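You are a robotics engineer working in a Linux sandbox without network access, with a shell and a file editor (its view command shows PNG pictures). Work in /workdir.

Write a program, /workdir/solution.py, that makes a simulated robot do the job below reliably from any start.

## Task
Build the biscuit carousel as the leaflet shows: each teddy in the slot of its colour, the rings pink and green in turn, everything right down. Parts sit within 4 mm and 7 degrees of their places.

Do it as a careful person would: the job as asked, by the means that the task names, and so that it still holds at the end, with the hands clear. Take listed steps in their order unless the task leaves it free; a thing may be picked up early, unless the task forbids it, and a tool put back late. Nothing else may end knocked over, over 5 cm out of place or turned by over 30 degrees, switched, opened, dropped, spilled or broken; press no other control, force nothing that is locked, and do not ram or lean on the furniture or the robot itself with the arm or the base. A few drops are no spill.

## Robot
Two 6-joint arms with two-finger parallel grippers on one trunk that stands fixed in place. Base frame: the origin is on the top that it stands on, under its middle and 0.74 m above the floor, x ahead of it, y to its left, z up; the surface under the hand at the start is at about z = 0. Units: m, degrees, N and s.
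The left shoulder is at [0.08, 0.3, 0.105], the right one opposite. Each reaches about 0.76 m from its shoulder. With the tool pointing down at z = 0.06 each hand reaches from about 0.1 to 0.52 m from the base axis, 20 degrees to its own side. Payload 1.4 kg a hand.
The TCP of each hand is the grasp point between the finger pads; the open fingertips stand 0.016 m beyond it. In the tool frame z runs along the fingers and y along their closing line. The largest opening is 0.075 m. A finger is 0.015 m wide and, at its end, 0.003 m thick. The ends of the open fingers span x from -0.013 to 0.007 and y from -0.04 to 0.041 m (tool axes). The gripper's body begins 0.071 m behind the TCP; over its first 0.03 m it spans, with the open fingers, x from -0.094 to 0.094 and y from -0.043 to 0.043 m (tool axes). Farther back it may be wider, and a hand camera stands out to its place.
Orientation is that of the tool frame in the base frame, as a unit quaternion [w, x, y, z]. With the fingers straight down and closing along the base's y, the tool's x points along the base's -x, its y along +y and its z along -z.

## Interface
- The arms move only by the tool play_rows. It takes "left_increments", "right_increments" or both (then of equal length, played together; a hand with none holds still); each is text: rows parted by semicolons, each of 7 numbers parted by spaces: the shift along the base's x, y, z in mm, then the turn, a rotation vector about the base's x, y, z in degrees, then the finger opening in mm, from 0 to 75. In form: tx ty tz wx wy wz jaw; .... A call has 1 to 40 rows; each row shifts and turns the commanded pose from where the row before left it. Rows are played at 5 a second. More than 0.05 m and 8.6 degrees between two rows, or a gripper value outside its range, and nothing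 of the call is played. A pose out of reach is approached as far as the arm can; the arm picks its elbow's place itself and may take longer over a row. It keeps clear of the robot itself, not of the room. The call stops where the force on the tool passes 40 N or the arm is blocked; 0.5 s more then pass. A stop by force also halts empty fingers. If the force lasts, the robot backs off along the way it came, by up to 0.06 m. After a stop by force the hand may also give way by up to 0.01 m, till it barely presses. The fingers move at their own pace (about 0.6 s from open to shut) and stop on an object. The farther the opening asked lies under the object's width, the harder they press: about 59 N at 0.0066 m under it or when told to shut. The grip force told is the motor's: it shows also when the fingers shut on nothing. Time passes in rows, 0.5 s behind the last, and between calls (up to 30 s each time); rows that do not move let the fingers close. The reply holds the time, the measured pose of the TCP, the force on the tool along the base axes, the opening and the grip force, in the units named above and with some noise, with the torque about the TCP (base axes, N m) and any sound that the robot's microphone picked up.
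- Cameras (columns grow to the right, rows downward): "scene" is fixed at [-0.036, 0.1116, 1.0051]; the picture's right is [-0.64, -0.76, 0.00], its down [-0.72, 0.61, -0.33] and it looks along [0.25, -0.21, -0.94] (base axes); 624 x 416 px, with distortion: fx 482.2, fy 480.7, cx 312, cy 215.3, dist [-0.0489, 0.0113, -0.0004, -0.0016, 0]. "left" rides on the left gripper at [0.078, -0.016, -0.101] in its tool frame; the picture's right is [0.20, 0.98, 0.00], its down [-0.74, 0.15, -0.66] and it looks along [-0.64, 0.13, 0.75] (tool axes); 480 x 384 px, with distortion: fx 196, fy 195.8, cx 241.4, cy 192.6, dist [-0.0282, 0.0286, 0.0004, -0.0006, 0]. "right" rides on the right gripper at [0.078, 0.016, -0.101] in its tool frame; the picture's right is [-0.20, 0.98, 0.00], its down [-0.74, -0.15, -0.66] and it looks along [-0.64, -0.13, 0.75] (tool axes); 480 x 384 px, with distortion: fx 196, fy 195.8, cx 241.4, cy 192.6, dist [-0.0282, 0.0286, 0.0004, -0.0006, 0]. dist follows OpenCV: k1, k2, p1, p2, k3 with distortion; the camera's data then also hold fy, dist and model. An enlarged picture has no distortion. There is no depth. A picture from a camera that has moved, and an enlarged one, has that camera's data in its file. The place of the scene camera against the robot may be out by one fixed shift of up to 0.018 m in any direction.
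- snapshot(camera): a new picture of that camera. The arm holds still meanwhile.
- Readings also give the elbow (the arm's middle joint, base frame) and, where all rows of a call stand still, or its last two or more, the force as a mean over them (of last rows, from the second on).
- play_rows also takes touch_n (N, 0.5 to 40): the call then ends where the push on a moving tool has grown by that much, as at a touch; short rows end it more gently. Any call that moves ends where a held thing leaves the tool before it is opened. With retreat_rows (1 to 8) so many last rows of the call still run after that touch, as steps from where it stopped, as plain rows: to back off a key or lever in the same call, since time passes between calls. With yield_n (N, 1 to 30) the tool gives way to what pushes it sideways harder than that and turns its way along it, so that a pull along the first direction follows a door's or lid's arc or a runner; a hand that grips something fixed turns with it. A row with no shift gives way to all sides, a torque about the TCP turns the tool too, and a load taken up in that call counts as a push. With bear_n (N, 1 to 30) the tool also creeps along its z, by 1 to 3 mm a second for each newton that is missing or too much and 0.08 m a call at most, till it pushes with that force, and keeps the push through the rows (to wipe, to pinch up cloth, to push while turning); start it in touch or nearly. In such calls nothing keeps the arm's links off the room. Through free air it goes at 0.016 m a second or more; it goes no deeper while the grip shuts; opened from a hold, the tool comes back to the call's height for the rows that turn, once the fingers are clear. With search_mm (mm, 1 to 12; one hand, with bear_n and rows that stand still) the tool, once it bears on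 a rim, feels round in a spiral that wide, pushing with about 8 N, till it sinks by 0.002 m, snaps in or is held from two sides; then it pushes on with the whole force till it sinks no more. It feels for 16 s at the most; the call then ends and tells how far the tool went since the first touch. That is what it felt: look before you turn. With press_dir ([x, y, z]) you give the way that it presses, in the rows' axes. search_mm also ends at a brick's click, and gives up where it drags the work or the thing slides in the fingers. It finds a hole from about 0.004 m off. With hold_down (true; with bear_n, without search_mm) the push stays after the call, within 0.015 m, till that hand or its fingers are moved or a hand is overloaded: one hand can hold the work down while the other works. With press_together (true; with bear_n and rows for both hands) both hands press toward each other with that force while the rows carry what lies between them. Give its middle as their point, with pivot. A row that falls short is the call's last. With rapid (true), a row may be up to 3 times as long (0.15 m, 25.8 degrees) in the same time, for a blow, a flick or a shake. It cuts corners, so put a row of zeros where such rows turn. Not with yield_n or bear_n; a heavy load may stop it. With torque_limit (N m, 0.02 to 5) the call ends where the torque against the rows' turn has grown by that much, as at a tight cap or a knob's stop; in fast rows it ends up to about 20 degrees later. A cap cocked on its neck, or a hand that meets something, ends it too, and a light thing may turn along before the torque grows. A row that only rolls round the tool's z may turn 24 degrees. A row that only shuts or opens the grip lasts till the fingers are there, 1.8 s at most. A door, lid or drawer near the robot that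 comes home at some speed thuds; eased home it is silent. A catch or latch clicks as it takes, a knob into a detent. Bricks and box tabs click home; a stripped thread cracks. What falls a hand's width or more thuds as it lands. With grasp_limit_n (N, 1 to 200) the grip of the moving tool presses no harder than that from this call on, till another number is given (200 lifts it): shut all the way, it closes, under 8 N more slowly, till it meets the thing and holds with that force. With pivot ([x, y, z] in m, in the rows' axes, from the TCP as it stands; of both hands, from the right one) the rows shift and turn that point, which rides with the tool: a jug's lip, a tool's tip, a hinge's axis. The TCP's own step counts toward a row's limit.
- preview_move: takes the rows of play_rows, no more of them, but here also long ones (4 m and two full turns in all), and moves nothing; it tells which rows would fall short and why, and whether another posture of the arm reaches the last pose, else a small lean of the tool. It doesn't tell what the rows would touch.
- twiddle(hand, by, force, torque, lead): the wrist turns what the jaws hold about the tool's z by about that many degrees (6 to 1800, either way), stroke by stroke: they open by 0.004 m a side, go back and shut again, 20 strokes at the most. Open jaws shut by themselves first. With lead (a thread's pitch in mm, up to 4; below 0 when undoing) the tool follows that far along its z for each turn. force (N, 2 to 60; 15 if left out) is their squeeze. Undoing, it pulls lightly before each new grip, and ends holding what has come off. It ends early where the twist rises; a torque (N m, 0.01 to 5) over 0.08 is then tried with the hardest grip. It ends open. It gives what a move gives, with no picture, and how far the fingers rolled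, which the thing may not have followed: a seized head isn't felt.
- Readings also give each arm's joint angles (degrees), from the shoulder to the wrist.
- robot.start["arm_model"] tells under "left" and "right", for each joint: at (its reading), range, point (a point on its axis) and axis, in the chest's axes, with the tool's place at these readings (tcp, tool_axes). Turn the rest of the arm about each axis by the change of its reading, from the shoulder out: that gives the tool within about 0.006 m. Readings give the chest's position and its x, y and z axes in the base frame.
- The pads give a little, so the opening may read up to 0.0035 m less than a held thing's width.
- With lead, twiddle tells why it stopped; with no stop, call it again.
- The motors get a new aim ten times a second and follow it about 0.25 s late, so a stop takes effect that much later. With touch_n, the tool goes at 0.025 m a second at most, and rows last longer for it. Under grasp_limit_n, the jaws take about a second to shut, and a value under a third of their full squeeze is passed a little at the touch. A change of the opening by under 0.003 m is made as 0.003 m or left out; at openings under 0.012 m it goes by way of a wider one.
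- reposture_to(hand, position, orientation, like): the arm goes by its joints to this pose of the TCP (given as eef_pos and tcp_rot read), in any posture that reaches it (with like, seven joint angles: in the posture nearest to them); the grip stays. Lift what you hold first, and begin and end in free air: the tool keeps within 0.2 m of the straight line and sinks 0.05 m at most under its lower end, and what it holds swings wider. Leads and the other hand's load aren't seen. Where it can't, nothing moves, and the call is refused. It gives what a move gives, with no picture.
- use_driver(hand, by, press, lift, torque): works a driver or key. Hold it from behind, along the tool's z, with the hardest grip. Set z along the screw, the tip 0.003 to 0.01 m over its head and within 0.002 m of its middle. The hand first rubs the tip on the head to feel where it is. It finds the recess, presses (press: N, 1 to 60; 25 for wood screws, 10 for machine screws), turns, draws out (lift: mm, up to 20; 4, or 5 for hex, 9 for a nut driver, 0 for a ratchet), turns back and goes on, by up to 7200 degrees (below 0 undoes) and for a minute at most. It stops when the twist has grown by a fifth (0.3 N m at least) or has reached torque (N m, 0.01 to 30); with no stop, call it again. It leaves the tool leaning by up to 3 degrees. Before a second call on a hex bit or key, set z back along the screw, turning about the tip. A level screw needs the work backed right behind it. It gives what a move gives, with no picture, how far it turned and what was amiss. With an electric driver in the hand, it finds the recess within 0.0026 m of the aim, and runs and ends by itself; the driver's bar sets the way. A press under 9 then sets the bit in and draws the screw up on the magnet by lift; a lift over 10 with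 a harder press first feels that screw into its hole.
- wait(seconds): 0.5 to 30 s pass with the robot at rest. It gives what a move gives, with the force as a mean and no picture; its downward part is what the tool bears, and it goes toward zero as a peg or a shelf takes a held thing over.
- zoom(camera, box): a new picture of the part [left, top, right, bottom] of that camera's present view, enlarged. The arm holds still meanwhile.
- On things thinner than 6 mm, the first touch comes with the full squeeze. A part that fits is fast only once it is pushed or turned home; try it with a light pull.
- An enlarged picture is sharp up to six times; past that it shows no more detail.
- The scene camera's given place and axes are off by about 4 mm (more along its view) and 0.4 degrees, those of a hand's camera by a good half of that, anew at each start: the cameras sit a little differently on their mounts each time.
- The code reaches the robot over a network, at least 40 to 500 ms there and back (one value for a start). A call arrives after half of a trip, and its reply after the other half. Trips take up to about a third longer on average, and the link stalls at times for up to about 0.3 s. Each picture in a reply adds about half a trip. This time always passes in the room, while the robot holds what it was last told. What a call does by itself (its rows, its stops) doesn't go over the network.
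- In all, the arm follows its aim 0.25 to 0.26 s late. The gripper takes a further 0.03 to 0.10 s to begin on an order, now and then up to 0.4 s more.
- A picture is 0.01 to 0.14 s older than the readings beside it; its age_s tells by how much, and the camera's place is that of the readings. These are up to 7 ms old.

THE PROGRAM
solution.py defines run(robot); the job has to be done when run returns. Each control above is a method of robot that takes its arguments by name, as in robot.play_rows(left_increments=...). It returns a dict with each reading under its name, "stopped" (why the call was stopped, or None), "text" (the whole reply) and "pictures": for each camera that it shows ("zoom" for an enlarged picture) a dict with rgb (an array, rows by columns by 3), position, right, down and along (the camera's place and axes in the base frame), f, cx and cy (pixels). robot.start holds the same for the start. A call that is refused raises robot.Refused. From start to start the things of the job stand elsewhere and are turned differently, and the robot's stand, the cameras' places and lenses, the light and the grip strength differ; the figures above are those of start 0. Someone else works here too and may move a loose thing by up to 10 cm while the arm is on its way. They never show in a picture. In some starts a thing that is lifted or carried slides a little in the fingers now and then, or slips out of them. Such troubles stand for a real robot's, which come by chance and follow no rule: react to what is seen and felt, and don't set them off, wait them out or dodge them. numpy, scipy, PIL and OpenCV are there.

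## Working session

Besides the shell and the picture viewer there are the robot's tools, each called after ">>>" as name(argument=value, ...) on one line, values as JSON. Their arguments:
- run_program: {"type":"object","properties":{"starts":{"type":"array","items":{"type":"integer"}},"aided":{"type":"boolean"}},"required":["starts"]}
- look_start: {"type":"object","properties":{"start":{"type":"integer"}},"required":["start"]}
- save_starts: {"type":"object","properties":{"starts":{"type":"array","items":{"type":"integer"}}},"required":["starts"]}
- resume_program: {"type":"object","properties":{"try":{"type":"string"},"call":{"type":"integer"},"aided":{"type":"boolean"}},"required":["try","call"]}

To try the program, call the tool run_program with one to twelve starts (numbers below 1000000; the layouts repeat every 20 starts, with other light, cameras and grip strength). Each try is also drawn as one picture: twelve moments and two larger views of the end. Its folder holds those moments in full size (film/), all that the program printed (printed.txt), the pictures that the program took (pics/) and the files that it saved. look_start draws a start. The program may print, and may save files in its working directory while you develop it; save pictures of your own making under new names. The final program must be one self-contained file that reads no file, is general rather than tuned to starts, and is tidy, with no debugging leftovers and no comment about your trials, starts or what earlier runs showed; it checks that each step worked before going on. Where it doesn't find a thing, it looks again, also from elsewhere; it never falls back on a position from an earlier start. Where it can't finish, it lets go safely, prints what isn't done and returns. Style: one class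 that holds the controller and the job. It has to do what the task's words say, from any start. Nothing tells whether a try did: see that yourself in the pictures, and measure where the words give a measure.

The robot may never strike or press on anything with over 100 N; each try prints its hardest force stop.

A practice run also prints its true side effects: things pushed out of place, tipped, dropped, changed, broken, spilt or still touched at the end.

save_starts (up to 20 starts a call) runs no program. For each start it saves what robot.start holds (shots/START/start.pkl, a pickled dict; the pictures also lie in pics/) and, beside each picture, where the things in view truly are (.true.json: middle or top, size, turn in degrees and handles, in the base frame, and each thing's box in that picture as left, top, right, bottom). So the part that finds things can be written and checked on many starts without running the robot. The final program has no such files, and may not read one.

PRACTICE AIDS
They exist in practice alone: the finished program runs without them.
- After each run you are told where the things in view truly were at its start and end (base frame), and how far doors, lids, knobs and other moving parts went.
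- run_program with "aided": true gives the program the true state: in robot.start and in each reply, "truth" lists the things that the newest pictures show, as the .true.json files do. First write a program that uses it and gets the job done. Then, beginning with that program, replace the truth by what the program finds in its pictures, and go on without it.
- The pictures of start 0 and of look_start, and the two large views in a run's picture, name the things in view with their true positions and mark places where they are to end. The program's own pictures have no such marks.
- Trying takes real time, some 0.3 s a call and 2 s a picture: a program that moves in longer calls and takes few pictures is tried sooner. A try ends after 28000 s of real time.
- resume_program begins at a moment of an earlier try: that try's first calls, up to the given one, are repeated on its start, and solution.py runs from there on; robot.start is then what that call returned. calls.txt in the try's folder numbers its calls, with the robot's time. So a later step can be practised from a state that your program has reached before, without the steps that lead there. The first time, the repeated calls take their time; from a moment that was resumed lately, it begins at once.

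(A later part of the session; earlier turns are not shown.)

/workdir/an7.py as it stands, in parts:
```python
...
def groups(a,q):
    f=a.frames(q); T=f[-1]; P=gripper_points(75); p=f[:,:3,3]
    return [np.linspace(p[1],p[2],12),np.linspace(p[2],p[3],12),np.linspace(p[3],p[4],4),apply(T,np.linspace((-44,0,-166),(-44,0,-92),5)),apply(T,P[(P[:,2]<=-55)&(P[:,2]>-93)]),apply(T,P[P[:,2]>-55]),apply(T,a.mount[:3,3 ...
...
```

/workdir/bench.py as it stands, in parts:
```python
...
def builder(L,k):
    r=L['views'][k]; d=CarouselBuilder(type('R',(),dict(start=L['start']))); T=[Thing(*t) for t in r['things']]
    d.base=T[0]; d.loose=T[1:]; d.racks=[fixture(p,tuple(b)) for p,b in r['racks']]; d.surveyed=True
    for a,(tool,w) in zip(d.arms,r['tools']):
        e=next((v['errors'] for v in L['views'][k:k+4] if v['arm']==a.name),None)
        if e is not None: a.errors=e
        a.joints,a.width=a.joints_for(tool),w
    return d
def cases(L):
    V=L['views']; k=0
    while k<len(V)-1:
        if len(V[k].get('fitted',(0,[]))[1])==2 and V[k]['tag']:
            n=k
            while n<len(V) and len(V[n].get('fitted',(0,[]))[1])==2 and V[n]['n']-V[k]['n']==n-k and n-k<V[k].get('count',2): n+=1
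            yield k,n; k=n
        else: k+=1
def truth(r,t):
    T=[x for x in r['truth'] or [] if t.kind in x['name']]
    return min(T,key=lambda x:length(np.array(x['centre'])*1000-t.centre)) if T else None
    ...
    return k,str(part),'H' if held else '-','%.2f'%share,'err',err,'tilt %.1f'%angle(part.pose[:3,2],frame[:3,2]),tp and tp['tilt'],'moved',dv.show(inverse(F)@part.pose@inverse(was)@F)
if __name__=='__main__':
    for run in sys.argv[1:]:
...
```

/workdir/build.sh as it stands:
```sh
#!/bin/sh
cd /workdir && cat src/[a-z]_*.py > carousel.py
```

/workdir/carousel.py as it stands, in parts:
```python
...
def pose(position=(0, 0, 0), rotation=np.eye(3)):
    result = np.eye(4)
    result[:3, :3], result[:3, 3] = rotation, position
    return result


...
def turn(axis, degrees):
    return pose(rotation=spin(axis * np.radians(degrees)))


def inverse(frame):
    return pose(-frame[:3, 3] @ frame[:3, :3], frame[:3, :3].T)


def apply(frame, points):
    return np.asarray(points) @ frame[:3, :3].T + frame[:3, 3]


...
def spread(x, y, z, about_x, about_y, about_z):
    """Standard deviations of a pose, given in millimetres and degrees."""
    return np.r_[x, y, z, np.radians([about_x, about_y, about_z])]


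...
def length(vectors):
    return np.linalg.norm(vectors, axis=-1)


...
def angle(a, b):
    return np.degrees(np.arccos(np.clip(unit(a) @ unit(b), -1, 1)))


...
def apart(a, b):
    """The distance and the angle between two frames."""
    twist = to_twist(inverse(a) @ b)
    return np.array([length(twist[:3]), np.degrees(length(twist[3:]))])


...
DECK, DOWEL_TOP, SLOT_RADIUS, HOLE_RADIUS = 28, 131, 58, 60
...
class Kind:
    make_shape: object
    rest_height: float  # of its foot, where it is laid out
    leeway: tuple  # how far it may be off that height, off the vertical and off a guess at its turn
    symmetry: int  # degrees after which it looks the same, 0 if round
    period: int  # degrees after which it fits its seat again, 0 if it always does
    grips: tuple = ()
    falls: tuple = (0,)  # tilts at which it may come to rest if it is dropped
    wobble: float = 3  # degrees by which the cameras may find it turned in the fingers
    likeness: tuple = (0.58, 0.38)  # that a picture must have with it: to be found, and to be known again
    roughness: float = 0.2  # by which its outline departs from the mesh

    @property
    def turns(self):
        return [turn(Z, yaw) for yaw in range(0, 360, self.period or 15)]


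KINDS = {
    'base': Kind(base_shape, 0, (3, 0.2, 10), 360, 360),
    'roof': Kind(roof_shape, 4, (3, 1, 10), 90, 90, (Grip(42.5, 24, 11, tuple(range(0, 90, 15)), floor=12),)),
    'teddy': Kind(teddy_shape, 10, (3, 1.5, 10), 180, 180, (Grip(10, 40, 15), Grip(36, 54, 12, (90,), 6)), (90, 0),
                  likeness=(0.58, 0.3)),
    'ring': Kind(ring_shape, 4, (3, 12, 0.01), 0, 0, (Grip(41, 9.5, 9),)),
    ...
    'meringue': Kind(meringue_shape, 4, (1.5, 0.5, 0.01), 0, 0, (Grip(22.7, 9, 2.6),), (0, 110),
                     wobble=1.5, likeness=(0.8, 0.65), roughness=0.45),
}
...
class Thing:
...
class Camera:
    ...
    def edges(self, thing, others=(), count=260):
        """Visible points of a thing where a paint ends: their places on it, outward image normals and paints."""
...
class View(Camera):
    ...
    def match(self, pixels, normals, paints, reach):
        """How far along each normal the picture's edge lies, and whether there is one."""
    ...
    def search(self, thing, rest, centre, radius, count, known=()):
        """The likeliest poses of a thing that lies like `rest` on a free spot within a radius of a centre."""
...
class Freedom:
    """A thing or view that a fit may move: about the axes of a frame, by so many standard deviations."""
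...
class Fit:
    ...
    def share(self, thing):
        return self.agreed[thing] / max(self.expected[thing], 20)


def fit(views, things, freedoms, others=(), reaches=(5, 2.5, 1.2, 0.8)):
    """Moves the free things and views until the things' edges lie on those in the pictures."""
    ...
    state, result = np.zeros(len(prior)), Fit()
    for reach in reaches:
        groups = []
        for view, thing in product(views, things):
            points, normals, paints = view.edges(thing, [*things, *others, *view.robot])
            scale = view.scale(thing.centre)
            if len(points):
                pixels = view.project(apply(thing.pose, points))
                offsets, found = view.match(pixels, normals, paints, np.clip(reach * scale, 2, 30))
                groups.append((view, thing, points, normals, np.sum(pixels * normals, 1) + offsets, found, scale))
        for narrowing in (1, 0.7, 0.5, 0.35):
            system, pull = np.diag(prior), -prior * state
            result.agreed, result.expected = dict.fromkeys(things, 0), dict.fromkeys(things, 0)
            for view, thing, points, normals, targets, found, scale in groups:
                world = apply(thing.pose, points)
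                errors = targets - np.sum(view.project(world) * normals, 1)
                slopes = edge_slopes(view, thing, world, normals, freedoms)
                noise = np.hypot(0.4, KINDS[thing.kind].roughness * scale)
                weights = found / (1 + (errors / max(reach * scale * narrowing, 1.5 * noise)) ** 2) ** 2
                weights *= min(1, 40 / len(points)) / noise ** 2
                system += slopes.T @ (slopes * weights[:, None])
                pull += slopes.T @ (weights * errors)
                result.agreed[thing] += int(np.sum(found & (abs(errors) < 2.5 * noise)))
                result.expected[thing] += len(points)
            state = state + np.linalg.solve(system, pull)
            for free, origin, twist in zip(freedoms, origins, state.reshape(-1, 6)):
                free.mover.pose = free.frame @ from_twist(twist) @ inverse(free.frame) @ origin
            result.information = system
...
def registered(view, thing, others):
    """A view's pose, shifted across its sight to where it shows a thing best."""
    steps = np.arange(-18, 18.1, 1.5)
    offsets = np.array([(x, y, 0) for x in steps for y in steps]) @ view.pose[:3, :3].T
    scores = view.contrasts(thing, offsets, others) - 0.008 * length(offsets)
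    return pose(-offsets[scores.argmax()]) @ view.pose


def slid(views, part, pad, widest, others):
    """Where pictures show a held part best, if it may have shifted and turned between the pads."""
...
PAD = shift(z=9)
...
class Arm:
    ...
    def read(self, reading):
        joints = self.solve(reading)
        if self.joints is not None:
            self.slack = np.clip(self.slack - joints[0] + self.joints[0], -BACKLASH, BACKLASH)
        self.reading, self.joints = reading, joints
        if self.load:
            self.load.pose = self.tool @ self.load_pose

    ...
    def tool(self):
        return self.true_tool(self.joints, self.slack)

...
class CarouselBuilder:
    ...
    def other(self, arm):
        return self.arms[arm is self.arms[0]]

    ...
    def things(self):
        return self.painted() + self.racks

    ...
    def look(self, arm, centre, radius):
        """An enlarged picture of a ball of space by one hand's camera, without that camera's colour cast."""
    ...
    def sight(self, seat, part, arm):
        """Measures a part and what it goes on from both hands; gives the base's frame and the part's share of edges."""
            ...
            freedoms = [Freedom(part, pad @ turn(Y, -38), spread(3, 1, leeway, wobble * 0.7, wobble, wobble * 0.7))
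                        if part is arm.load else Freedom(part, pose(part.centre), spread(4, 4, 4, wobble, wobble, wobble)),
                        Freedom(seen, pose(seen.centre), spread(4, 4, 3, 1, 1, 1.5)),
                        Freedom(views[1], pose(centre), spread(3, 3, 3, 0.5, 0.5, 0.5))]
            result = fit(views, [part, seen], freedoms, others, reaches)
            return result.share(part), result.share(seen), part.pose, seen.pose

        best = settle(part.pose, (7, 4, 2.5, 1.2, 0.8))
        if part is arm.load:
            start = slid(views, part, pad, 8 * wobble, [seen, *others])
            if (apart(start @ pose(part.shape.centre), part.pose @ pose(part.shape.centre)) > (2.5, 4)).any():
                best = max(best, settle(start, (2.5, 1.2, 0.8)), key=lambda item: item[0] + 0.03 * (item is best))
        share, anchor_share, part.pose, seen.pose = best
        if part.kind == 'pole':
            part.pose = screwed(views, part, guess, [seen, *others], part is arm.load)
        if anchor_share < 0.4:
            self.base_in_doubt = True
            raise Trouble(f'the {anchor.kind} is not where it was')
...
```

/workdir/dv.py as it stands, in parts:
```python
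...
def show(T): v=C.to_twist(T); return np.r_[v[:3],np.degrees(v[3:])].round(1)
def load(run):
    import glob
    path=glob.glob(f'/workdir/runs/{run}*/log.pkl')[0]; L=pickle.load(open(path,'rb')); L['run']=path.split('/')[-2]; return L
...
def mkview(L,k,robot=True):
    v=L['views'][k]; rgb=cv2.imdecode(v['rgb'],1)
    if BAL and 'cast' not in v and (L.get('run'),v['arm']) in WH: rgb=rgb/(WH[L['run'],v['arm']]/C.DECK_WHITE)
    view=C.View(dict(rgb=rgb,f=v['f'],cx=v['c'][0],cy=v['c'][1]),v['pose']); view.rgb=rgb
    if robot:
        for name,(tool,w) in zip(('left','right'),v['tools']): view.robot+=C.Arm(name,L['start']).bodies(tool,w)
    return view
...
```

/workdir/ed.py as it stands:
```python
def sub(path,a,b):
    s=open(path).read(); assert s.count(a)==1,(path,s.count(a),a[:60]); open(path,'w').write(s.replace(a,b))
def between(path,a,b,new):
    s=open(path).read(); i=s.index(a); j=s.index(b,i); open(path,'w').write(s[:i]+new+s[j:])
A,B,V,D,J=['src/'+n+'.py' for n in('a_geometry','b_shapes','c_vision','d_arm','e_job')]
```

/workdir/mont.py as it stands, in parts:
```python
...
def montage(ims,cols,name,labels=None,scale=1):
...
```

```bash
cd /workdir; export OMP_NUM_THREADS=1 OPENBLAS_NUM_THREADS=1; cat > mg3.py <<'EOF'
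"""extract held-meringue (or other kind) sights into small logs"""
import glob,pickle,dv,bench,sys
from carousel import *
kind=sys.argv[1]; out=[]
for path in sorted(glob.glob('runs/04[23]*/log.pkl')):
    L=dv.load(path.split('/')[1]+'/'[:0]); seq=[]
    for k,n in bench.cases(L):
        r=L['views'][k]
        if r['fitted'][1][0][0]!=kind or n-k<2 or 'held' not in r: continue
        first=r['held'] and len(L['views'][k-1].get('fitted',(0,[]))[1])==1
        out.append(dict(run=L['run'],k=k,first=first,start={**L['start'],'pictures':{a:L['start']['pictures'][a] for a in('left','right')}} if not seq else seq[0],views=L['views'][k:k+2],log=[dict(name='play_rows')]))
        seq=[out[-1]['start']]
pickle.dump(out,open(kind+'_cases.pkl','wb')); print(len(out))
EOF
python3 mg3.py meringue; ls -la meringue_cases.pkl
cat > mg4.py <<'EOF'
"""sequential replay of the sights of one kind; prints error statistics"""
import pickle,dv,bench,sys,carousel as C
from carousel import *
def go(kind,tag,only=None):
    R=[]; lp=None
    for c in pickle.load(open(kind+'_cases.pkl','rb')):
        if only and not only(c): continue
        r=c['views'][0]
        if not r['held']: continue
        d=bench.builder(c,0); arm=d.arms[r['arm']=='right']; (pk,pc,pp),(ak,_,ap)=r['fitted'][1]
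        part=min((t for t in d.loose if t.kind==pk),key=lambda t:length(t.foot-r['was'][:3,3]))
        seat=d.seats[r['seat']] if r['seat']>=0 else d.seats[5]
        if seat.on: seat.on.part=next(t for t in d.loose if t.kind=='roof')
        if not c['first'] and lp is not None: part.pose=arm.tool@lp
        arm.load,arm.load_pose=part,inverse(arm.tool)@part.pose; was=part.pose
        views=[dv.mkview(c,0),dv.mkview(c,1)]; d.look=lambda a,*_: views[a is not arm]; d.move_base=lambda f:0
        anchor,place=d.anchor(seat)
        try: frame,share=d.sight(seat,part,arm)
        except Trouble as e: print(c['run'],c['k'],e); continue
        lp=inverse(arm.tool)@part.pose; tp,tb=bench.truth(r,part),bench.truth(r,d.base)
        if not tp or not tb or length(np.array(tp['centre'])*1000-part.centre)>20: continue
        ref=apply(frame,130*Z) if seat.on else apply(frame,DECK*Z); tref=np.r_[np.array(tb['centre'][:2])*1000,130 if seat.on else DECK]
        true=np.array(tp['centre'])*1000-tref
        R.append(dict(run=c['run'],k=c['k'],first=c['first'],share=share,err=part.centre-ref-true,prior=apply(was,part.shape.centre)-ref-true,tilt=tp['tilt'],mytilt=angle(part.pose[:3,2],Z),z=tp['centre'][2]*1000,F=arm.tool@PAD@turn(Y,-38)))
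    pickle.dump(R,open('res_%s_%s.pkl'%(kind,tag),'wb')); report(R,tag); return R
def report(R,tag):
    e=np.array([length(r['err'][:2]) for r in R]); print(tag,len(R),'lateral err 50/90/97/max',np.percentile(e,(50,90,97,100)).round(1),'>2.5:',(e>2.5).sum(),'>3.5:',(e>3.5).sum())
    print('   ',*['%s/%d:%.1f%s'%(r['run'][2:3]+r['run'][9:],r['k'],x,'t%d'%r['tilt'] if r['tilt']>5 else '') for r,x in zip(R,e) if x>2.8])
if __name__=='__main__': go(sys.argv[1],sys.argv[2])
EOF
time timeout 550 python3 mg4.py meringue base 2>&1 | head -c 3000
```

```text
373
-rw-r--r-- 1 agent agent 223112996 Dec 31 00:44 meringue_cases.pkl
base 279 lateral err 50/90/97/max [ 1.1  2.2  5.3 14.6] >2.5: 20 >3.5: 16
    218/212:4.7 218/234:4.4 224/236:4.3 226/200:4.7 226/202:3.9 322/231:5.5 322/233:11.9 331/236:7.5 331/238:8.6t36 331/240:5.6t36 331/242:3.3t36 331/255:3.6 334/250:6.9 334/252:7.5t32 339/243:5.9 339/245:4.4t36 339/251:14.6t16 339/253:3.2t16
real	2m23.959s
user	2m23.622s
sys	0m0.236s
```

```bash
cd /workdir; export OMP_NUM_THREADS=1 OPENBLAS_NUM_THREADS=1; cat > t26.py <<'EOF'
import pickle,numpy as np,dv
from carousel import *
R=pickle.load(open('res_meringue_base.pkl','rb'))
F=[r for r in R if r['first']]
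P=np.array([r['F'][:3,:3].T@r['prior'] for r in F]); E=np.array([r['F'][:3,:3].T@r['err'] for r in F])
print(len(F),'prior mean',P.mean(0),'sd',P.std(0),'max',abs(P).max(0)); print('fit mean',np.median(E,0),'mad',1.48*np.median(abs(E-np.median(E,0)),0),'sd',E.std(0))
print('sight dir z',np.percentile([r['F'][2,2] for r in F],(0,50,100)))
print(sorted(P[:,2].round(1)))
print([ (r['run'][2:3]+r['run'][9:],r['k'],p.round(1)) for r,p in zip(F,P) if length(p)>3.5])
EOF
python3 t26.py; grep -n "meringue" runs/043_start31/dev.txt | grep sight | cut -c1-220
```

```text
90 prior mean [-0.79 -0.04 -0.56] sd [0.51 0.79 1.05] max [2.03 1.91 3.23]
fit mean [-0.94 -0.1  -0.15] mad [0.36 0.83 0.91] sd [0.42 0.78 1.23]
sight dir z [-0.79 -0.47 -0.11]
[np.float64(-3.2), np.float64(-3.2), np.float64(-3.1), np.float64(-2.5), np.float64(-2.3), np.float64(-2.2), np.float64(-2.1), np.float64(-2.0), np.float64(-1.9), np.float64(-1.9), np.float64(-1.8), np.float64(-1.8), np.float64(-1.7), np.float64(-1.7), np.float64(-1.7), np.float64(-1.6), np.float64(-1.6), np.float64(-1.5), np.float64(-1.5), np.float64(-1.5), np.float64(-1.4), np.float64(-1.3), np.float64(-1.3), np.float64(-1.3), np.float64(-1.3), np.float64(-1.2), np.float64(-1.2), np.float64(-1.1), np.float64(-1.0), np.float64(-0.9), np.float64(-0.8), np.float64(-0.8), np.float64(-0.8), np.float64(-0.8), np.float64(-0.7), np.float64(-0.7), np.float64(-0.7), np.float64(-0.7), np.float64(-0.7), np.float64(-0.6), np.float64(-0.6), np.float64(-0.6), np.float64(-0.5), np.float64(-0.5), np.float64(-0.5), np.float64(-0.5), np.float64(-0.5), np.float64(-0.5), np.float64(-0.4), np.float64(-0.4), np.float64(-0.4), np.float64(-0.3), np.float64(-0.3), np.float64(-0.3), np.float64(-0.3), np.float64(-0.3), np.float64(-0.2), np.float64(-0.2), np.float64(-0.2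), np.float64(-0.2), np.float64(-0.1), np.float64(0.0), np.float64(0.1), np.float64(0.1), np.float64(0.1), np.float64(0.2), np.float64(0.2), np.float64(0.3), np.float64(0.3), np.float64(0.3), np.float64(0.3), np.float64(0.3), np.float64(0.3), np.float64(0.3), np.float64(0.4), np.float64(0.4), np.float64(0.4), np.float64(0.6), np.float64(0.6), np.float64(0.7), np.float64(0.7), np.float64(0.8), np.float64(0.9), np.float64(1.0), np.float64(1.0), np.float64(1.1), np.float64(1.1), np.float64(1.2), np.float64(1.6), np.float64(1.6)]
[]
339:[580 t995]  sight v212 meringue 0.94/106 0.92/220; 0.89/103 0.92/218; part [-0.1  0.9  0.2  0.2  1.   0. ] base [-1.5 -0.1 -1.2 -0.1  0.3 -0.4] TRUE [376. -65. 153.] yaw 23.0 tilt 0
342:[583 t998]  sight v214 meringue 0.95/105 0.92/226; part [ 0.2 -0.5 -0.4 -0.   1.5  0.2] base [-1.2 -0.6 -1.3 -0.1  0.3 -0.5] TRUE [375. -67. 147.] yaw 23.0 tilt 1
348:[589 t1003]  sight v216 meringue 1.00/66 0.95/205; 1.00/59 0.92/203; part [ 0.1 -0.3 -0.6 -0.   1.2  0.2] base [-3.4 -1.7 -1.1 -0.8  1.2 -0.2] TRUE [377. -66. 128.] yaw 22.0 tilt 1
350:[593 t1006]  sight v218 meringue 1.00/144 0.93/205; part [-0.  -0.9 -1.4 -0.2 -0.5  0.1] base [-1.7 -0.3 -1.7 -0.1  0.3 -1.6] TRUE [376. -67. 129.] yaw 25.0 tilt 0
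358:[614 t1041]  sight v223 meringue 0.97/102 0.90/272; 0.98/97 0.91/271; part [ 0.5  0.8 -0.5  0.3 -1.  -0.1] base [-1.9  0.1 -1.2 -0.1  0.4 -1.8] TRUE [ 367. -151.  154.] yaw -21.0 tilt 0
361:[617 t1043]  sight v225 meringue 0.95/100 0.92/276; 0.92/101 0.93/275; part [ 0.3 -0.4 -0.7 -0.2 -0.1  0.3] base [-2.1 -0.1 -1.3 -0.1  0.5 -1.8] TRUE [ 366. -151.  145.] yaw -23.0 tilt 1
369:[625 t1050]  sight v227 meringue 0.98/100 0.91/265; 0.98/95 0.90/267; part [ 0.4 -0.4 -0.9  0.6  0.9 -0.2] base [-3.9  2.  -0.9  1.   1.5 -1.9] TRUE [ 364. -154.  127.] yaw -23.0 tilt 1
371:[629 t1054]  sight v229 meringue 1.00/140 0.92/259; part [ 0.3  0.  -1.  -0.9 -0.3  0.4] base [-2.5 -0.5 -1.3 -0.2  0.4  2.1] TRUE [ 367. -150.  129.] yaw -18.0 tilt 0
379:[657 t1093]  sight v234 meringue 1.00/133 0.92/305; 0.83/133 0.91/305; part [-1.   1.   1.3 -0.1  0.1  0.1] base [-0.1 -0.7 -1.6  0.   0.   2. ] TRUE [293. -56. 154.] yaw -21.0 tilt 1
382:[660 t1095]  sight v236 meringue 0.78/138 0.90/289; 0.82/146 0.89/275; part [-3.9 -1.4  7.3 -0.1 -5.9  0.5] base [-0.4 -0.4 -1.3 -0.1  0.   2.1] TRUE [289. -58. 146.] yaw -19.0 tilt 0
388:[666 t1102]  sight v238 meringue 0.72/155 0.90/285; 0.73/149 0.90/287; part [ 3.6  0.4 -4.3 -0.5  0.5  0.3] base [-0.8 -0.3 -1.4 -0.2  0.   0.9] TRUE [276. -57. 132.] yaw -31.0 tilt 36
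390:[669 t1104]  sight v240 meringue 0.81/161 0.91/303; 0.62/194 0.84/276; part [ 2.  -0.  -3.2  0.2  0.   0. ] base [-1.   0.  -1.2 -0.   0.1  0.9] TRUE [277. -57. 153.] yaw -31.0 tilt 36
393:[672 t1106]  sight v242 meringue 0.88/133 0.89/290; 0.88/124 0.91/289; part [ 0.8 -0.2 -4.5  0.3 -1.6 -0.1] base [-0.1 -0.8 -1.7 -0.3 -0.   0.9] TRUE [285. -58. 144.] yaw -32.0 tilt 36
403:[681 t1115]  sight v244 meringue 0.88/121 0.89/238; 0.88/128 0.89/239; part [-1.1 -0.2  0.5  0.2 -1.6 -0. ] base [ 0.   0.   1.1 -2.3 -3.1 -0.1] TRUE [293. -59. 127.] yaw -28.0 tilt 6
406:[685 t1119]  sight v246 meringue 0.93/220 0.89/326; part [-9.3  1.5 -0.8 -1.6 -0.4 -0. ] base [ 0.   0.  -1.1 -0.   0.1  0. ] TRUE [290. -61. 129.] yaw -28.0 tilt 0
414:[709 t1157]  sight v251 meringue 0.92/138 0.93/290; 0.79/149 0.93/287; part [-0.9  1.   0.3  0.1 -0.9  0. ] base [ 0.7 -0.2 -1.2 -0.   0.   0. ] TRUE [ 289. -145.  153.] yaw -64.0 tilt 0
417:[712 t1159]  sight v253 meringue 0.89/141 0.92/277; 0.86/138 0.91/279; part [-0.5 -0.3  0.1  0.1 -0.1  0.3] base [ 0.4  0.7 -1.6 -0.1  0.1 -0.2] TRUE [ 287. -147.  145.] yaw -63.0 tilt 1
424:[719 t1165]  sight v255 meringue 0.81/139 0.89/280; part [ 0.2 -0.2 -0.5  0.4  0.7 -0. ] base [ 0.   1.6 -1.4  0.2 -0.1  0.2] TRUE [ 286. -145.  128.] yaw -64.0 tilt 1
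426:[723 t1168]  sight v257 meringue 0.97/197 0.91/322; part [ 0.3  1.4 -0.5  0.5  0.1  0.1] base [-0.2  1.  -1.   0.   0.   0.1] TRUE [ 286. -145.  129.] yaw -64.0 tilt 0
```

```bash
cd /workdir; export OMP_NUM_THREADS=1 OPENBLAS_NUM_THREADS=1; cat > t27.py <<'EOF'
import sys,mg4,carousel as C,numpy as np
from carousel import *
tag=sys.argv[1]; LEE,REACH,BOTH,WIDE,PEN=eval(sys.argv[2])
def sight(self, seat, part, arm):
        anchor, place = self.anchor(seat)
        corners = np.concatenate([apply(thing.pose, thing.shape.triangles[thing.shape.paints > 0, 0]) for thing in (part, anchor)])
        centre = (corners.min(0) + corners.max(0)) / 2
        views = [self.look(each, centre, length(corners - centre).max()) for each in (arm, self.other(arm))]
        seen = Thing(anchor.kind, anchor.colour, anchor.pose)
        others = [thing for thing in self.things() if thing is not anchor and thing is not part]
        views[1].pose = registered(views[1], seen, [part, *others])
        wobble, pad, guess = KINDS[part.kind].wobble, arm.tool @ PAD, part.pose
        result=fit(views,[seen],[Freedom(seen, pose(seen.centre), spread(4, 4, 3, 1, 1, 1.5)),Freedom(views[1], pose(centre), spread(3, 3, 3, 0.5, 0.5, 0.5))],[part,*others],(7,4,2.5,1.2,0.8))
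        judges=views if BOTH else views[:1]
        def settle(start, reaches):
            part.pose = start
            result = fit(judges, [part], [Freedom(part, pad @ turn(Y, -38), spread(3, 1, LEE, wobble * 0.7, wobble, wobble * 0.7))], [seen,*others], reaches)
            return result.share(part), part.pose
        best = settle(part.pose, REACH)
        if WIDE:
            start = slid(views[:1], part, pad, WIDE, [seen, *others])
            if (apart(start @ pose(part.shape.centre), part.pose @ pose(part.shape.centre)) > (2.5, 4)).any():
                best = max(best, settle(start, (2.5, 1.2, 0.8)), key=lambda item: item[0] + PEN * (item is best))
        share, part.pose = best
        return seen.pose @ inverse(place), share
C.CarouselBuilder.sight=sight
R=mg4.go('meringue',tag)
print('tilted:',[(r['tilt'],round(r['mytilt']),round(r['share'],2)) for r in R if r['tilt']>8],'false:',[(r['tilt'],round(r['mytilt'])) for r in R if r['tilt']<=8 and r['mytilt']>9],'share',np.percentile([r['share'] for r in R if r['tilt']<=8],(0,2,10,50)))
EOF
(timeout 550 python3 t27.py own "1,(4,2.5,1.2,0.8),0,0,0" > o1.txt 2>&1;  timeout 300 python3 t27.py ownwide "1,(4,2.5,1.2,0.8),0,42,0.08" >> o1.txt 2>&1 ) & timeout 280 python3 t27.py both "1,(2.5,1.2,0.8),1,0,0" 2>&1 | head -c 2000; timeout 280 python3 t27.py both2 "0.6,(1.5,1.2,0.8),1,0,0" 2>&1 | head -c 2000; wait; head -c 3000 o1.txt
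```

```text
both 280 lateral err 50/90/97/max [1.1 1.9 2.5 6. ] >2.5: 9 >3.5: 6
    322/235:3.6t33 331/238:6.0t36 331/240:5.7t36 331/242:5.8t36 334/252:4.1t32 339/245:4.3t36 339/247:2.8t36
tilted: [(33, 3, 0.9), (36, 5, 0.79), (36, 4, 0.81), (36, 4, 0.75), (32, 1, 0.84), (36, 3, 0.84), (36, 4, 0.92), (36, 5, 0.85), (16, 5, 0.84), (16, 6, 0.96)] false: [] share [0.78 0.81 0.86 0.95]
both2 280 lateral err 50/90/97/max [1.1 1.8 2.5 6.3] >2.5: 9 >3.5: 6
    322/235:5.0t33 331/238:6.3t36 331/240:5.8t36 331/242:5.8t36 334/252:4.1t32 339/245:4.5t36 339/247:3.2t36 339/249:2.9t36
tilted: [(33, 2, 0.8), (36, 6, 0.79), (36, 6, 0.82), (36, 5, 0.76), (32, 1, 0.84), (36, 3, 0.83), (36, 5, 0.94), (36, 5, 0.85), (16, 4, 0.86), (16, 6, 0.96)] false: [] share [0.78 0.8  0.86 0.95]
own 280 lateral err 50/90/97/max [1.2 2.4 4.9 6.8] >2.5: 22 >3.5: 12
    322/235:4.5t33 331/238:6.8t36 331/240:6.6t36 331/242:6.7t36 331/244:3.1t6 331/255:4.0 334/252:4.9t32 339/245:5.6t36 339/247:4.9t36 339/249:5.8t36 339/251:4.8t16 339/253:5.3t16 346/220:5.0 346/222:3.3 346/224:3.0 346/235:3.0
tilted: [(33, 1, 0.86), (36, 6, 0.75), (36, 6, 0.87), (36, 6, 0.82), (32, 1, 0.81), (36, 1, 0.82), (36, 1, 0.96), (36, 1, 0.84), (16, 0, 0.86), (16, 0, 0.97)] false: [] share [0.   0.79 0.85 0.95]
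ownwide 280 lateral err 50/90/97/max [ 1.3  2.5  9.8 13.6] >2.5: 27 >3.5: 17
    223/232:11.9 223/234:12.0 223/236:13.6 322/235:4.5t33 330/237:12.1 330/239:13.4 331/238:6.8t36 331/240:6.6t36 331/242:6.7t36 331/244:3.1t6 331/255:4.0 334/252:4.9t32 339/245:10.1t36 339/247:10.3t36 339/249:9.3t36 339/251:10.4t16 339/253:10.8t16 346/220:5.0 346/222:3.3 346/224:3.0 346/235:3.0
tilted: [(33, 1, 0.86), (36, 6, 0.75), (36, 6, 0.87), (36, 6, 0.82), (32, 1, 0.81), (36, 7, 0.91), (36, 7, 0.79), (36, 6, 0.81), (16, 5, 0.93), (16, 5, 0.88)] false: [] share [0.   0.79 0.85 0.95]
```

```bash
cd /workdir; cat > t28.py <<'EOF'
import glob,re,numpy as np
for path in sorted(glob.glob('runs/04[23]*/dev.txt')+glob.glob('runs/035*/dev.txt')):
    T=open(path).read().split('\n'); out=[]
    for i,l in enumerate(T):
        if ' sight ' in l and i+1<len(T) and 'above' in T[i+1]:
            m=re.search(r'sight v(\d+) (\w+) ([\d.]+).*part \[(.*?)\]',l); v=np.array(m[4].split(),float)
            h=float(re.search(r'above \[(.*?)\]',T[i+1])[1].split()[2])
            if h>8 and (np.linalg.norm(v[:3])>4 or (abs(v[4])>5)): out.append('%s/%s%s %s'%(m[1],m[2][:4],'F' if 'held' in T[i-1] or 'held' in T[i-2] else '',v[[0,2,4]].round().astype(int)))
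    print(path.split('/')[1][1:].replace('_start','/'),*out)
EOF
python3 t28.py | cut -c1-330
```

```text
35/0 152/poleF [-3 -4  0]
35/1
35/11
35/12
35/13 195/poleF [ 1 12  0] 197/pole [-4  2  3] 199/pole [ 6 -5  0] 201/pole [-4 -6 -1]
35/14
35/15 248/meri [  0   1 -11]
35/3 125/teddF [ 1  0 17]
35/4 148/poleF [-7 -6  0] 152/pole [ 0 -1  6] 164/pole [-2 -5 10] 166/pole [-5 -3 14] 168/pole [ 12  11 -24]
35/6 247/meri [ -2   5 -11] 256/meriF [ 2 -2 -8]
35/7 147/teddF [ 4  1 -1] 169/teddF [ 4  4 -2] 182/pole [-2 -6 -1] 194/pole [4 3 0] 231/poleF [ 8 17  0] 233/pole [4 5 0]
35/9
42/16
42/17 187/poleF [ 4 -2 -1]
42/18
42/19
42/20
42/21 164/pole [ 2 -3 -2]
42/23
42/24 236/meriF [-3  5  0] 238/meri [ 3 -3  0]
42/26 123/teddF [ 3 -4  1] 286/hear [ 0  1 -6]
42/29
42/32
42/33 188/pole [8 3 0] 192/pole [-1 -7 -1] 194/pole [ 6 -3  0] 212/pole [ 0  5 -1]
43/22 187/poleF [4 0 0] 231/meriF [-4  5  1] 233/meri [-2  5  0]
43/25 178/poleF [-3  3  0] 180/pole [ 6 -4  0]
43/27
43/28 113/teddF [ 8 12  0]
43/30
43/31 190/poleF [ 4 -1  1] 236/meri [-4  7 -6] 242/meri [ 1 -4 -2]
43/34 250/meri [-2  7  1]
43/36
43/39 186/poleF [ 4 -2  0] 243/meri [-4  7  1] 245/meri [  8 -14   0] 253/meri [ 3 -5  0]
43/43 98/ringF [ 2  4 -1]
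43/46
43/53 217/poleF [ 4  2 -1] 228/roofF [1 6 0]
```

```bash
cd /workdir; export OMP_NUM_THREADS=1 OPENBLAS_NUM_THREADS=1; cat > /tmp/e1.py <<'EOF'
from ed import *
sub(B,"""    wobble: float = 3  # degrees by which the cameras may find it turned in the fingers
""","""    wobble: tuple = (3, 3)  # by which the cameras may find it shifted and turned in the fingers
""")
sub(B,"""    roughness: float = 0.2  # by which its outline departs from the mesh
""","""    roughness: float = 0.2  # by which its outline departs from the mesh
    reach: float = np.inf  # from its outline, beyond which an edge in a picture can't be told to be its own
""")
sub(B,"wobble=1.5, likeness=(0.8, 0.65), roughness=0.45)","wobble=(1, 1.5), likeness=(0.8, 0.65), roughness=0.45, reach=2.5)")
sub(V,"""                offsets, found = view.match(pixels, normals, paints, np.clip(reach * scale, 2, 30))
                groups.append((view, thing, points, normals, np.sum(pixels * normals, 1) + offsets, found, scale))
""","""                span = min(reach, KINDS[thing.kind].reach) * scale
                offsets, found = view.match(pixels, normals, paints, np.clip(span, 2, 30))
                noise = np.hypot(0.4, KINDS[thing.kind].roughness * scale)
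                groups.append((view, thing, points, normals, np.sum(pixels * normals, 1) + offsets, found, span, noise))
""")
sub(V,"""            for view, thing, points, normals, targets, found, scale in groups:""","""            for view, thing, points, normals, targets, found, span, noise in groups:""")
sub(V,"""                noise = np.hypot(0.4, KINDS[thing.kind].roughness * scale)
                weights = found / (1 + (errors / max(reach * scale * narrowing, 1.5 * noise)) ** 2) ** 2
""","""                weights = found / (1 + (errors / max(span * narrowing, 1.5 * noise)) ** 2) ** 2
""")
sub(J,"""        wobble, pad, guess = KINDS[part.kind].wobble, arm.tool @ PAD, part.pose
        # A hand's own camera is a poor judge of how far off its load is.
        leeway = 3 if len(views[1].edges(part, [seen, *others, *views[1].robot], 60)[0]) > 10 else 0.3
""","""        (leeway, wobble), pad, guess = KINDS[part.kind].wobble, arm.tool @ PAD, part.pose
        if len(views[1].edges(part, [seen, *others, *views[1].robot], 60)[0]) <= 10:
            leeway = 0.3  # a hand's own camera is a poor judge of how far off its load is
""")
sub(J,"""        if part is arm.load:
            start = slid(""","""        if part is arm.load and best[0] < 0.72:
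            start = slid(""")
EOF
PYTHONPATH=. python3 /tmp/e1.py; ./build.sh; sed -i "s/        R.append(dict(run=c\['run'\],k=c\['k'\],/        R.append(dict(off=apply(inverse(frame@seat.pose),part.foot),run=c['run'],k=c['k'],/" mg4.py; cat >> mg4.py <<'EOF'
if __name__=='__main__':
    R=pickle.load(open('res_%s_%s.pkl'%tuple(sys.argv[1:3]),'rb')); D=[r for r in R if r['off'][2]<7]
    print('down ok',np.percentile([length(r['off'][:2]) for r in D if r['tilt']<8],(50,90,97,100)).round(1),np.percentile([r['off'][2] for r in D if r['tilt']<8],(0,50,90,97,100)).round(1),'tilted',[(r['tilt'],r['off'].round(1)) for r in D if r['tilt']>=8]); print('share',np.percentile([r['share'] for r in R],(0,2,10,50)))
EOF
(timeout 500 python3 mg3.py heart; timeout 300 python3 mg3.py teddy; timeout 300 python3 mg3.py pole) > o1.txt 2>&1 & timeout 550 python3 mg4.py meringue new 2>&1 | head -c 3000; wait; cat o1.txt
```

```text
new 280 lateral err 50/90/97/max [1.1 1.9 4.1 6.4] >2.5: 13 >3.5: 10
    218/212:3.6 322/231:4.5 322/235:6.4t33 331/238:5.9t36 331/240:5.6t36 331/242:5.7t36 334/252:5.7t32 339/245:5.0t36 339/247:4.4t36 339/249:5.2t36
down ok [1.1 1.8 2.1 6.2] [-1.8  0.3  1.3  1.5  2. ] tilted [(33, array([7.1, 4.8, 2.1])), (36, array([6.7, 7.2, 4.9])), (32, array([4.4, 2.1, 3.4])), (36, array([4.5, 3.4, 4.5])), (16, array([-1.3,  0.7, -1.4]))]
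share [0.73 0.77 0.85 0.95]
125
390
376
```

```bash
cd /workdir; export OMP_NUM_THREADS=1 OPENBLAS_NUM_THREADS=1; cat > t29.py <<'EOF'
import sys,mg4,dv,carousel as C,numpy as np
from carousel import *
reg=C.registered; f0=C.fit
def r(v,t,o):
    p=reg(v,t,o); print('reg',(p[:3,3]-v.pose[:3,3]).round(1)); return p
def fit(views,things,fr,others=(),reaches=()):
    p0=[f.mover.pose for f in fr]; res=f0(views,things,fr,others,reaches)
    print('  fit',[round(res.share(t),2) for t in things],[dv.show(inverse(f.frame)@f.mover.pose@inverse(p)@f.frame)[:3] for f,p in zip(fr,p0)]); return res
C.registered=r; C.fit=fit
mg4.go('meringue','x',lambda c:(c['run'],c['k']) in (('043_start22',231),('043_start22',233),('042_start18',212),('042_start18',214)))
EOF
python3 t29.py; python3 - <<'EOF'
import pickle,numpy as np
R=pickle.load(open('/workdir/res_meringue_new.pkl','rb'))
print([(r['run'],r['k'],r['off'].round(1),r['err'].round(1)) for r in R if r['off'][2]<7 and r['tilt']<8 and np.hypot(*r['off'][:2])>2.1])
EOF
```

```text
reg [-2.1 -4.  -1.4]
  fit [0.84, 0.89] [array([-0.4, -0.3,  4.6]), array([2.3, 1.3, 0.3]), array([ 1.5,  2.8, -0.3])]
reg [-6.5 -3.7  0.1]
  fit [0.76, 0.84] [array([-0.4, -0.6,  3.7]), array([ 4.1,  0.8, -0. ]), array([5.8, 3.1, 1. ])]
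reg [-0.1  0.2  1.5]
  fit [0.89, 0.86] [array([-0.3,  0.5, -1.7]), array([ 1.1, -0.1, -1.6]), array([ 1.5, -0.9, -2.1])]
x 3 lateral err 50/90/97/max [3.4 4.3 4.4 4.5] >2.5: 2 >3.5: 1
    218/212:3.4 322/231:4.5
[('042_start18', 212, array([ 5.8, -2. , -1.8]), array([ 3.5,  1. , -3.8])), ('043_start25', 232, array([-2.8,  0.5,  0. ]), array([ 0.8, -1. ,  1. ])), ('043_start31', 227, array([ 1.4, -1.6,  0.9]), array([0.6, 0.4, 1.1]))]
```

```bash
cd /workdir; export OMP_NUM_THREADS=1 OPENBLAS_NUM_THREADS=1; (timeout 570 python3 mg4.py pole before > o1.txt 2>&1 &) ; sleep 3; cat > /tmp/e1.py <<'EOF'
from ed import *
sub(J,"""        views[1].pose = registered(views[1], seen, [part, *others])
""","""        roam = spread(4, 4, 3, 1, 1, 1.5)
        fit(views[:1], [seen], [Freedom(seen, pose(seen.centre), roam)], [part, *others], (7, 4, 2.5))
        views[1].pose = registered(views[1], seen, [part, *others])
""")
sub(J,"Freedom(seen, pose(seen.centre), spread(4, 4, 3, 1, 1, 1.5)),","Freedom(seen, pose(seen.centre), roam),")
EOF
PYTHONPATH=. python3 /tmp/e1.py; ./build.sh; timeout 280 python3 mg4.py meringue new 2>&1 | head -c 3000;  timeout 280 python3 mg4.py pole new 2>&1 | head -c 3000; cat o1.txt
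```

```text
new 280 lateral err 50/90/97/max [1.  1.9 2.5 5.9] >2.5: 10 >3.5: 5
    322/235:3.4t33 331/238:5.9t36 331/240:5.6t36 331/242:4.4t36 334/252:3.8t32 339/245:4.4t36 339/249:2.8t36
down ok [1.1 1.7 2.  2.9] [-0.4  0.4  1.2  1.5  2.6] tilted [(33, array([8.3, 6.7, 5.3])), (36, array([6.7, 7.1, 5. ])), (32, array([5.3, 3.6, 5.8])), (36, array([4.5, 3.5, 5. ])), (16, array([-1.4,  0.7,  3.4]))]
share [0.76 0.8  0.86 0.95]
new 275 lateral err 50/90/97/max [0.7 1.4 2.  9.6] >2.5: 4 >3.5: 2
    233/169:3.0 325/153:4.6 346/154:9.6
down ok [0.9 2.5 3.4 5. ] [-1.8  0.1  1.4  4.7  6. ] tilted []
share [0.43 0.59 0.67 0.77]
042_start29 200 the base is not where it was
before 274 lateral err 50/90/97/max [0.6 1.4 2.  3.4] >2.5: 2 >3.5: 0
    221/162:3.4 233/169:2.9
down ok [0.9 2.5 3.5 5.6] [-1.8 -0.1  1.   3.   5.4] tilted []
share [0.55 0.6  0.68 0.76]
```

```bash
cd /workdir; export OMP_NUM_THREADS=1 OPENBLAS_NUM_THREADS=1; sed -i '$d' t29.py; cat >> t29.py <<'EOF'
sel=eval(sys.argv[2]); mg4.go(sys.argv[1],'x',lambda c:(c['run'],c['k']) in sel)
EOF
python3 t29.py pole "[('043_start25',153),('043_start46',154),('042_start29',200)]"; grep -n "sight v15[0-6]" runs/043_start25/dev.txt runs/043_start46/dev.txt | cut -c1-200; python3 -c "
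import dv
from mont import montage
import cv2
ims=[]
for run,ks in (('043_start25',(153,154)),('043_start46',(154,155))):
    L=dv.load(run); ims+=[cv2.imdecode(L['views'][k]['rgb'],1)[::-1,::-1] for k in ks]
montage(ims,4,'m')"
```

```text
  fit [0.48] [array([ 5.2,  0.8, -1.3])]
reg [ 3.8 -2.1  1.9]
  fit [0.79, 0.41] [array([-4.2, -0.7, -0.4]), array([ 0.8, -0.7,  0.1]), array([ 1.4,  2.2, -2.5])]
  fit [0.7] [array([0.9, 1.8, 5.2])]
reg [-1.5 -0.6 10.8]
  fit [0.69, 0.41] [array([-0.2,  0.4,  1. ]), array([ 0.1, -0. ,  0.8]), array([ 1.2, -6.5,  8.4])]
  fit [0.4] [array([-3.1,  2.8,  3.1])]
reg [-2.2  3.6  1.5]
  fit [0.43, 0.63] [array([-3.7,  0.8,  1.1]), array([-1. ,  0.9,  0.7]), array([-2. , -0.3,  2.7])]
x 3 lateral err 50/90/97/max [4.6 8.6 9.3 9.6] >2.5: 2 >3.5: 2
    325/153:4.6 346/154:9.6
runs/043_start25/dev.txt:233:[386 t749]  sight v153 pole 0.79/268 0.77/94; part [ 1.1 -0.7  0.8 10.3  1.5 15.8] base [ 2.5  0.2 -1.1 -0.2 -0.1 -0.1] TRUE [331. -43.  98.] yaw -137.0 tilt 1
runs/043_start25/dev.txt:236:[389 t752]  sight v155 pole 0.80/261 0.71/98; part [0.5 0.3 0.2 0.3 0.3 0.8] base [ 1.6  0.1 -0.7 -0.1  0.  -0.3] TRUE [332. -45.  94.] yaw -138.0 tilt 1
runs/043_start46/dev.txt:225:[381 t666]  sight v154 pole 0.68/269 0.82/83; part [ 1.8 -0.7 -0.2 29.9  1.6 43.2] base [-0.2  0.8 -1.7  0.5  0.2  0. ] TRUE [395. -94. 102.] yaw -143.0 tilt 0
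runs/043_start46/dev.txt:228:[384 t668]  sight v156 pole 0.70/247 0.82/82; part [ 1.4 -0.4 -0.7  2.4 -0.5  3.8] base [-1.3  0.6 -1.8  0.1  0.2 -0.2] TRUE [397. -95.  95.] yaw -142.0 tilt 1
```

View /workdir/v/m.png

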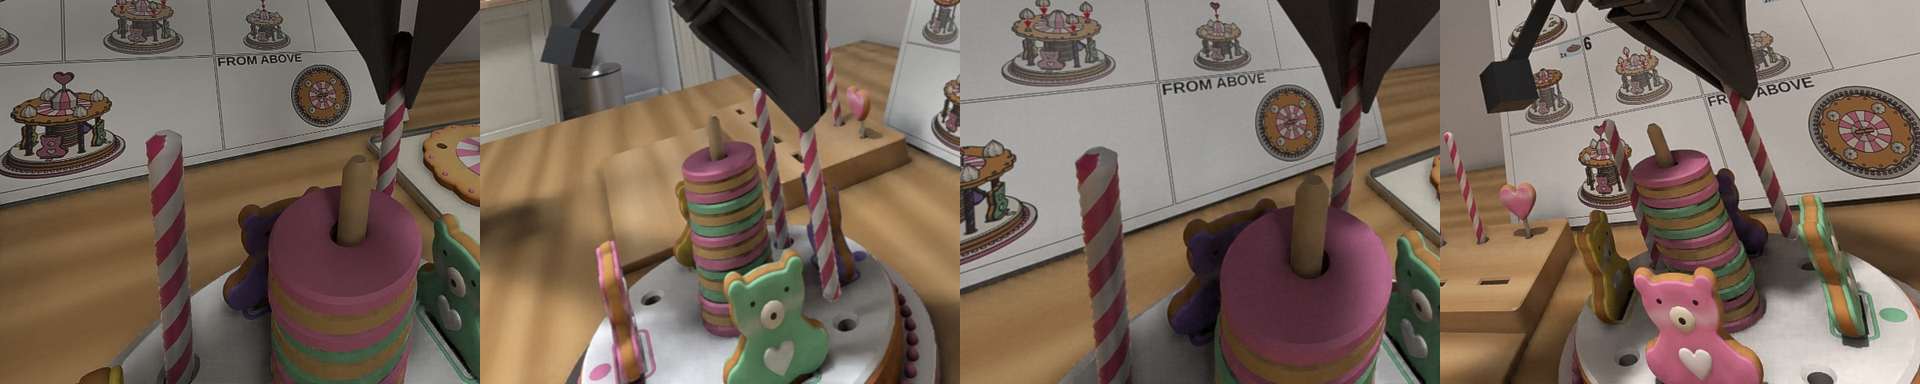

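```bash
cd /workdir; export OMP_NUM_THREADS=1 OPENBLAS_NUM_THREADS=1; cat > /tmp/e1.py <<'EOF'
from ed import *
between(J,"        roam = spread(4, 4, 3, 1, 1, 1.5)","        (leeway, wobble), pad","""        views[1].pose = registered(views[1], seen, [part, *others])
        doubts = [Freedom(seen, pose(seen.centre), spread(4, 4, 3, 1, 1, 1.5)),
                  Freedom(views[1], pose(centre), spread(3, 3, 3, 0.5, 0.5, 0.5))]
        if part.colour == 'pale':  # its faint outline would go astray while the rest is still settling
            fit(views, [seen], doubts, [part, *others], (7, 4, 2.5))
""")
between(J,"            freedoms = [Freedom(part, pad","            return result.share(part), result.share(seen)","""            freedom = (Freedom(part, pad @ turn(Y, -38), spread(3, 1, leeway, wobble * 0.7, wobble, wobble * 0.7))
                       if part is arm.load else Freedom(part, pose(part.centre), spread(4, 4, 4, wobble, wobble, wobble)))
            result = fit(views, [part, seen], [freedom, *doubts], others, reaches)
""")
EOF
PYTHONPATH=. python3 /tmp/e1.py; ./build.sh; (timeout 500 python3 mg4.py heart new > o1.txt 2>&1; timeout 400 python3 mg4.py teddy new >> o1.txt 2>&1) & timeout 280 python3 mg4.py meringue new 2>&1 | head -c 3000; timeout 280 python3 mg4.py pole new 2>&1 | head -c 3000; wait; cat o1.txt | head -c 3000
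```

```text
new 280 lateral err 50/90/97/max [1.  1.9 2.5 5.8] >2.5: 10 >3.5: 5
    322/235:3.4t33 331/238:5.8t36 331/240:5.6t36 331/242:5.7t36 334/252:3.9t32 339/245:4.4t36 339/249:3.0t36
down ok [1.1 1.7 2.1 2.9] [-0.4  0.3  1.1  1.6  2.6] tilted [(33, array([8.4, 6.7, 5.2])), (36, array([6.8, 7.1, 5. ])), (32, array([5.3, 3.6, 5.8])), (36, array([4.6, 3.6, 4.8])), (16, array([-1.2,  1. ,  3.5]))]
share [0.77 0.8  0.86 0.95]
042_start29 200 the base is not where it was
new 274 lateral err 50/90/97/max [0.6 1.4 2.  3.4] >2.5: 2 >3.5: 0
    221/162:3.4 233/169:2.9
down ok [0.9 2.5 3.5 4.8] [-1.8 -0.1  1.   3.   5.4] tilted []
share [0.54 0.6  0.68 0.76]
Traceback (most recent call last):
  File "/workdir/mg4.py", line 29, in <module>
    if __name__=='__main__': go(sys.argv[1],sys.argv[2])
                             ~~^^^^^^^^^^^^^^^^^^^^^^^^^
  File "/workdir/mg4.py", line 25, in go
    pickle.dump(R,open('res_%s_%s.pkl'%(kind,tag),'wb')); report(R,tag); return R
                                                          ~~~~~~^^^^^^^
  File "/workdir/mg4.py", line 27, in report
    e=np.array([length(r['err'][:2]) for r in R]); print(tag,len(R),'lateral err 50/90/97/max',np.percentile(e,(50,90,97,100)).round(1),'>2.5:',(e>2.5).sum(),'>3.5:',(e>3.5).sum())
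                                                                                               ~~~~~~~~~~~~~^^^^^^^^^^^^^^^^^^
IndexError: index -1 is out of bounds for axis 0 with size 0
new 298 lateral err 50/90/97/max [0.6 1.1 1.6 4. ] >2.5: 3 >3.5: 1
    218/109:3.3 223/112:4.0
down ok [  0.6   1.4 116.  116.4] [-0.7  0.9  1.3  1.6  2. ] tilted []
share [0.4  0.5  0.65 0.74]
```

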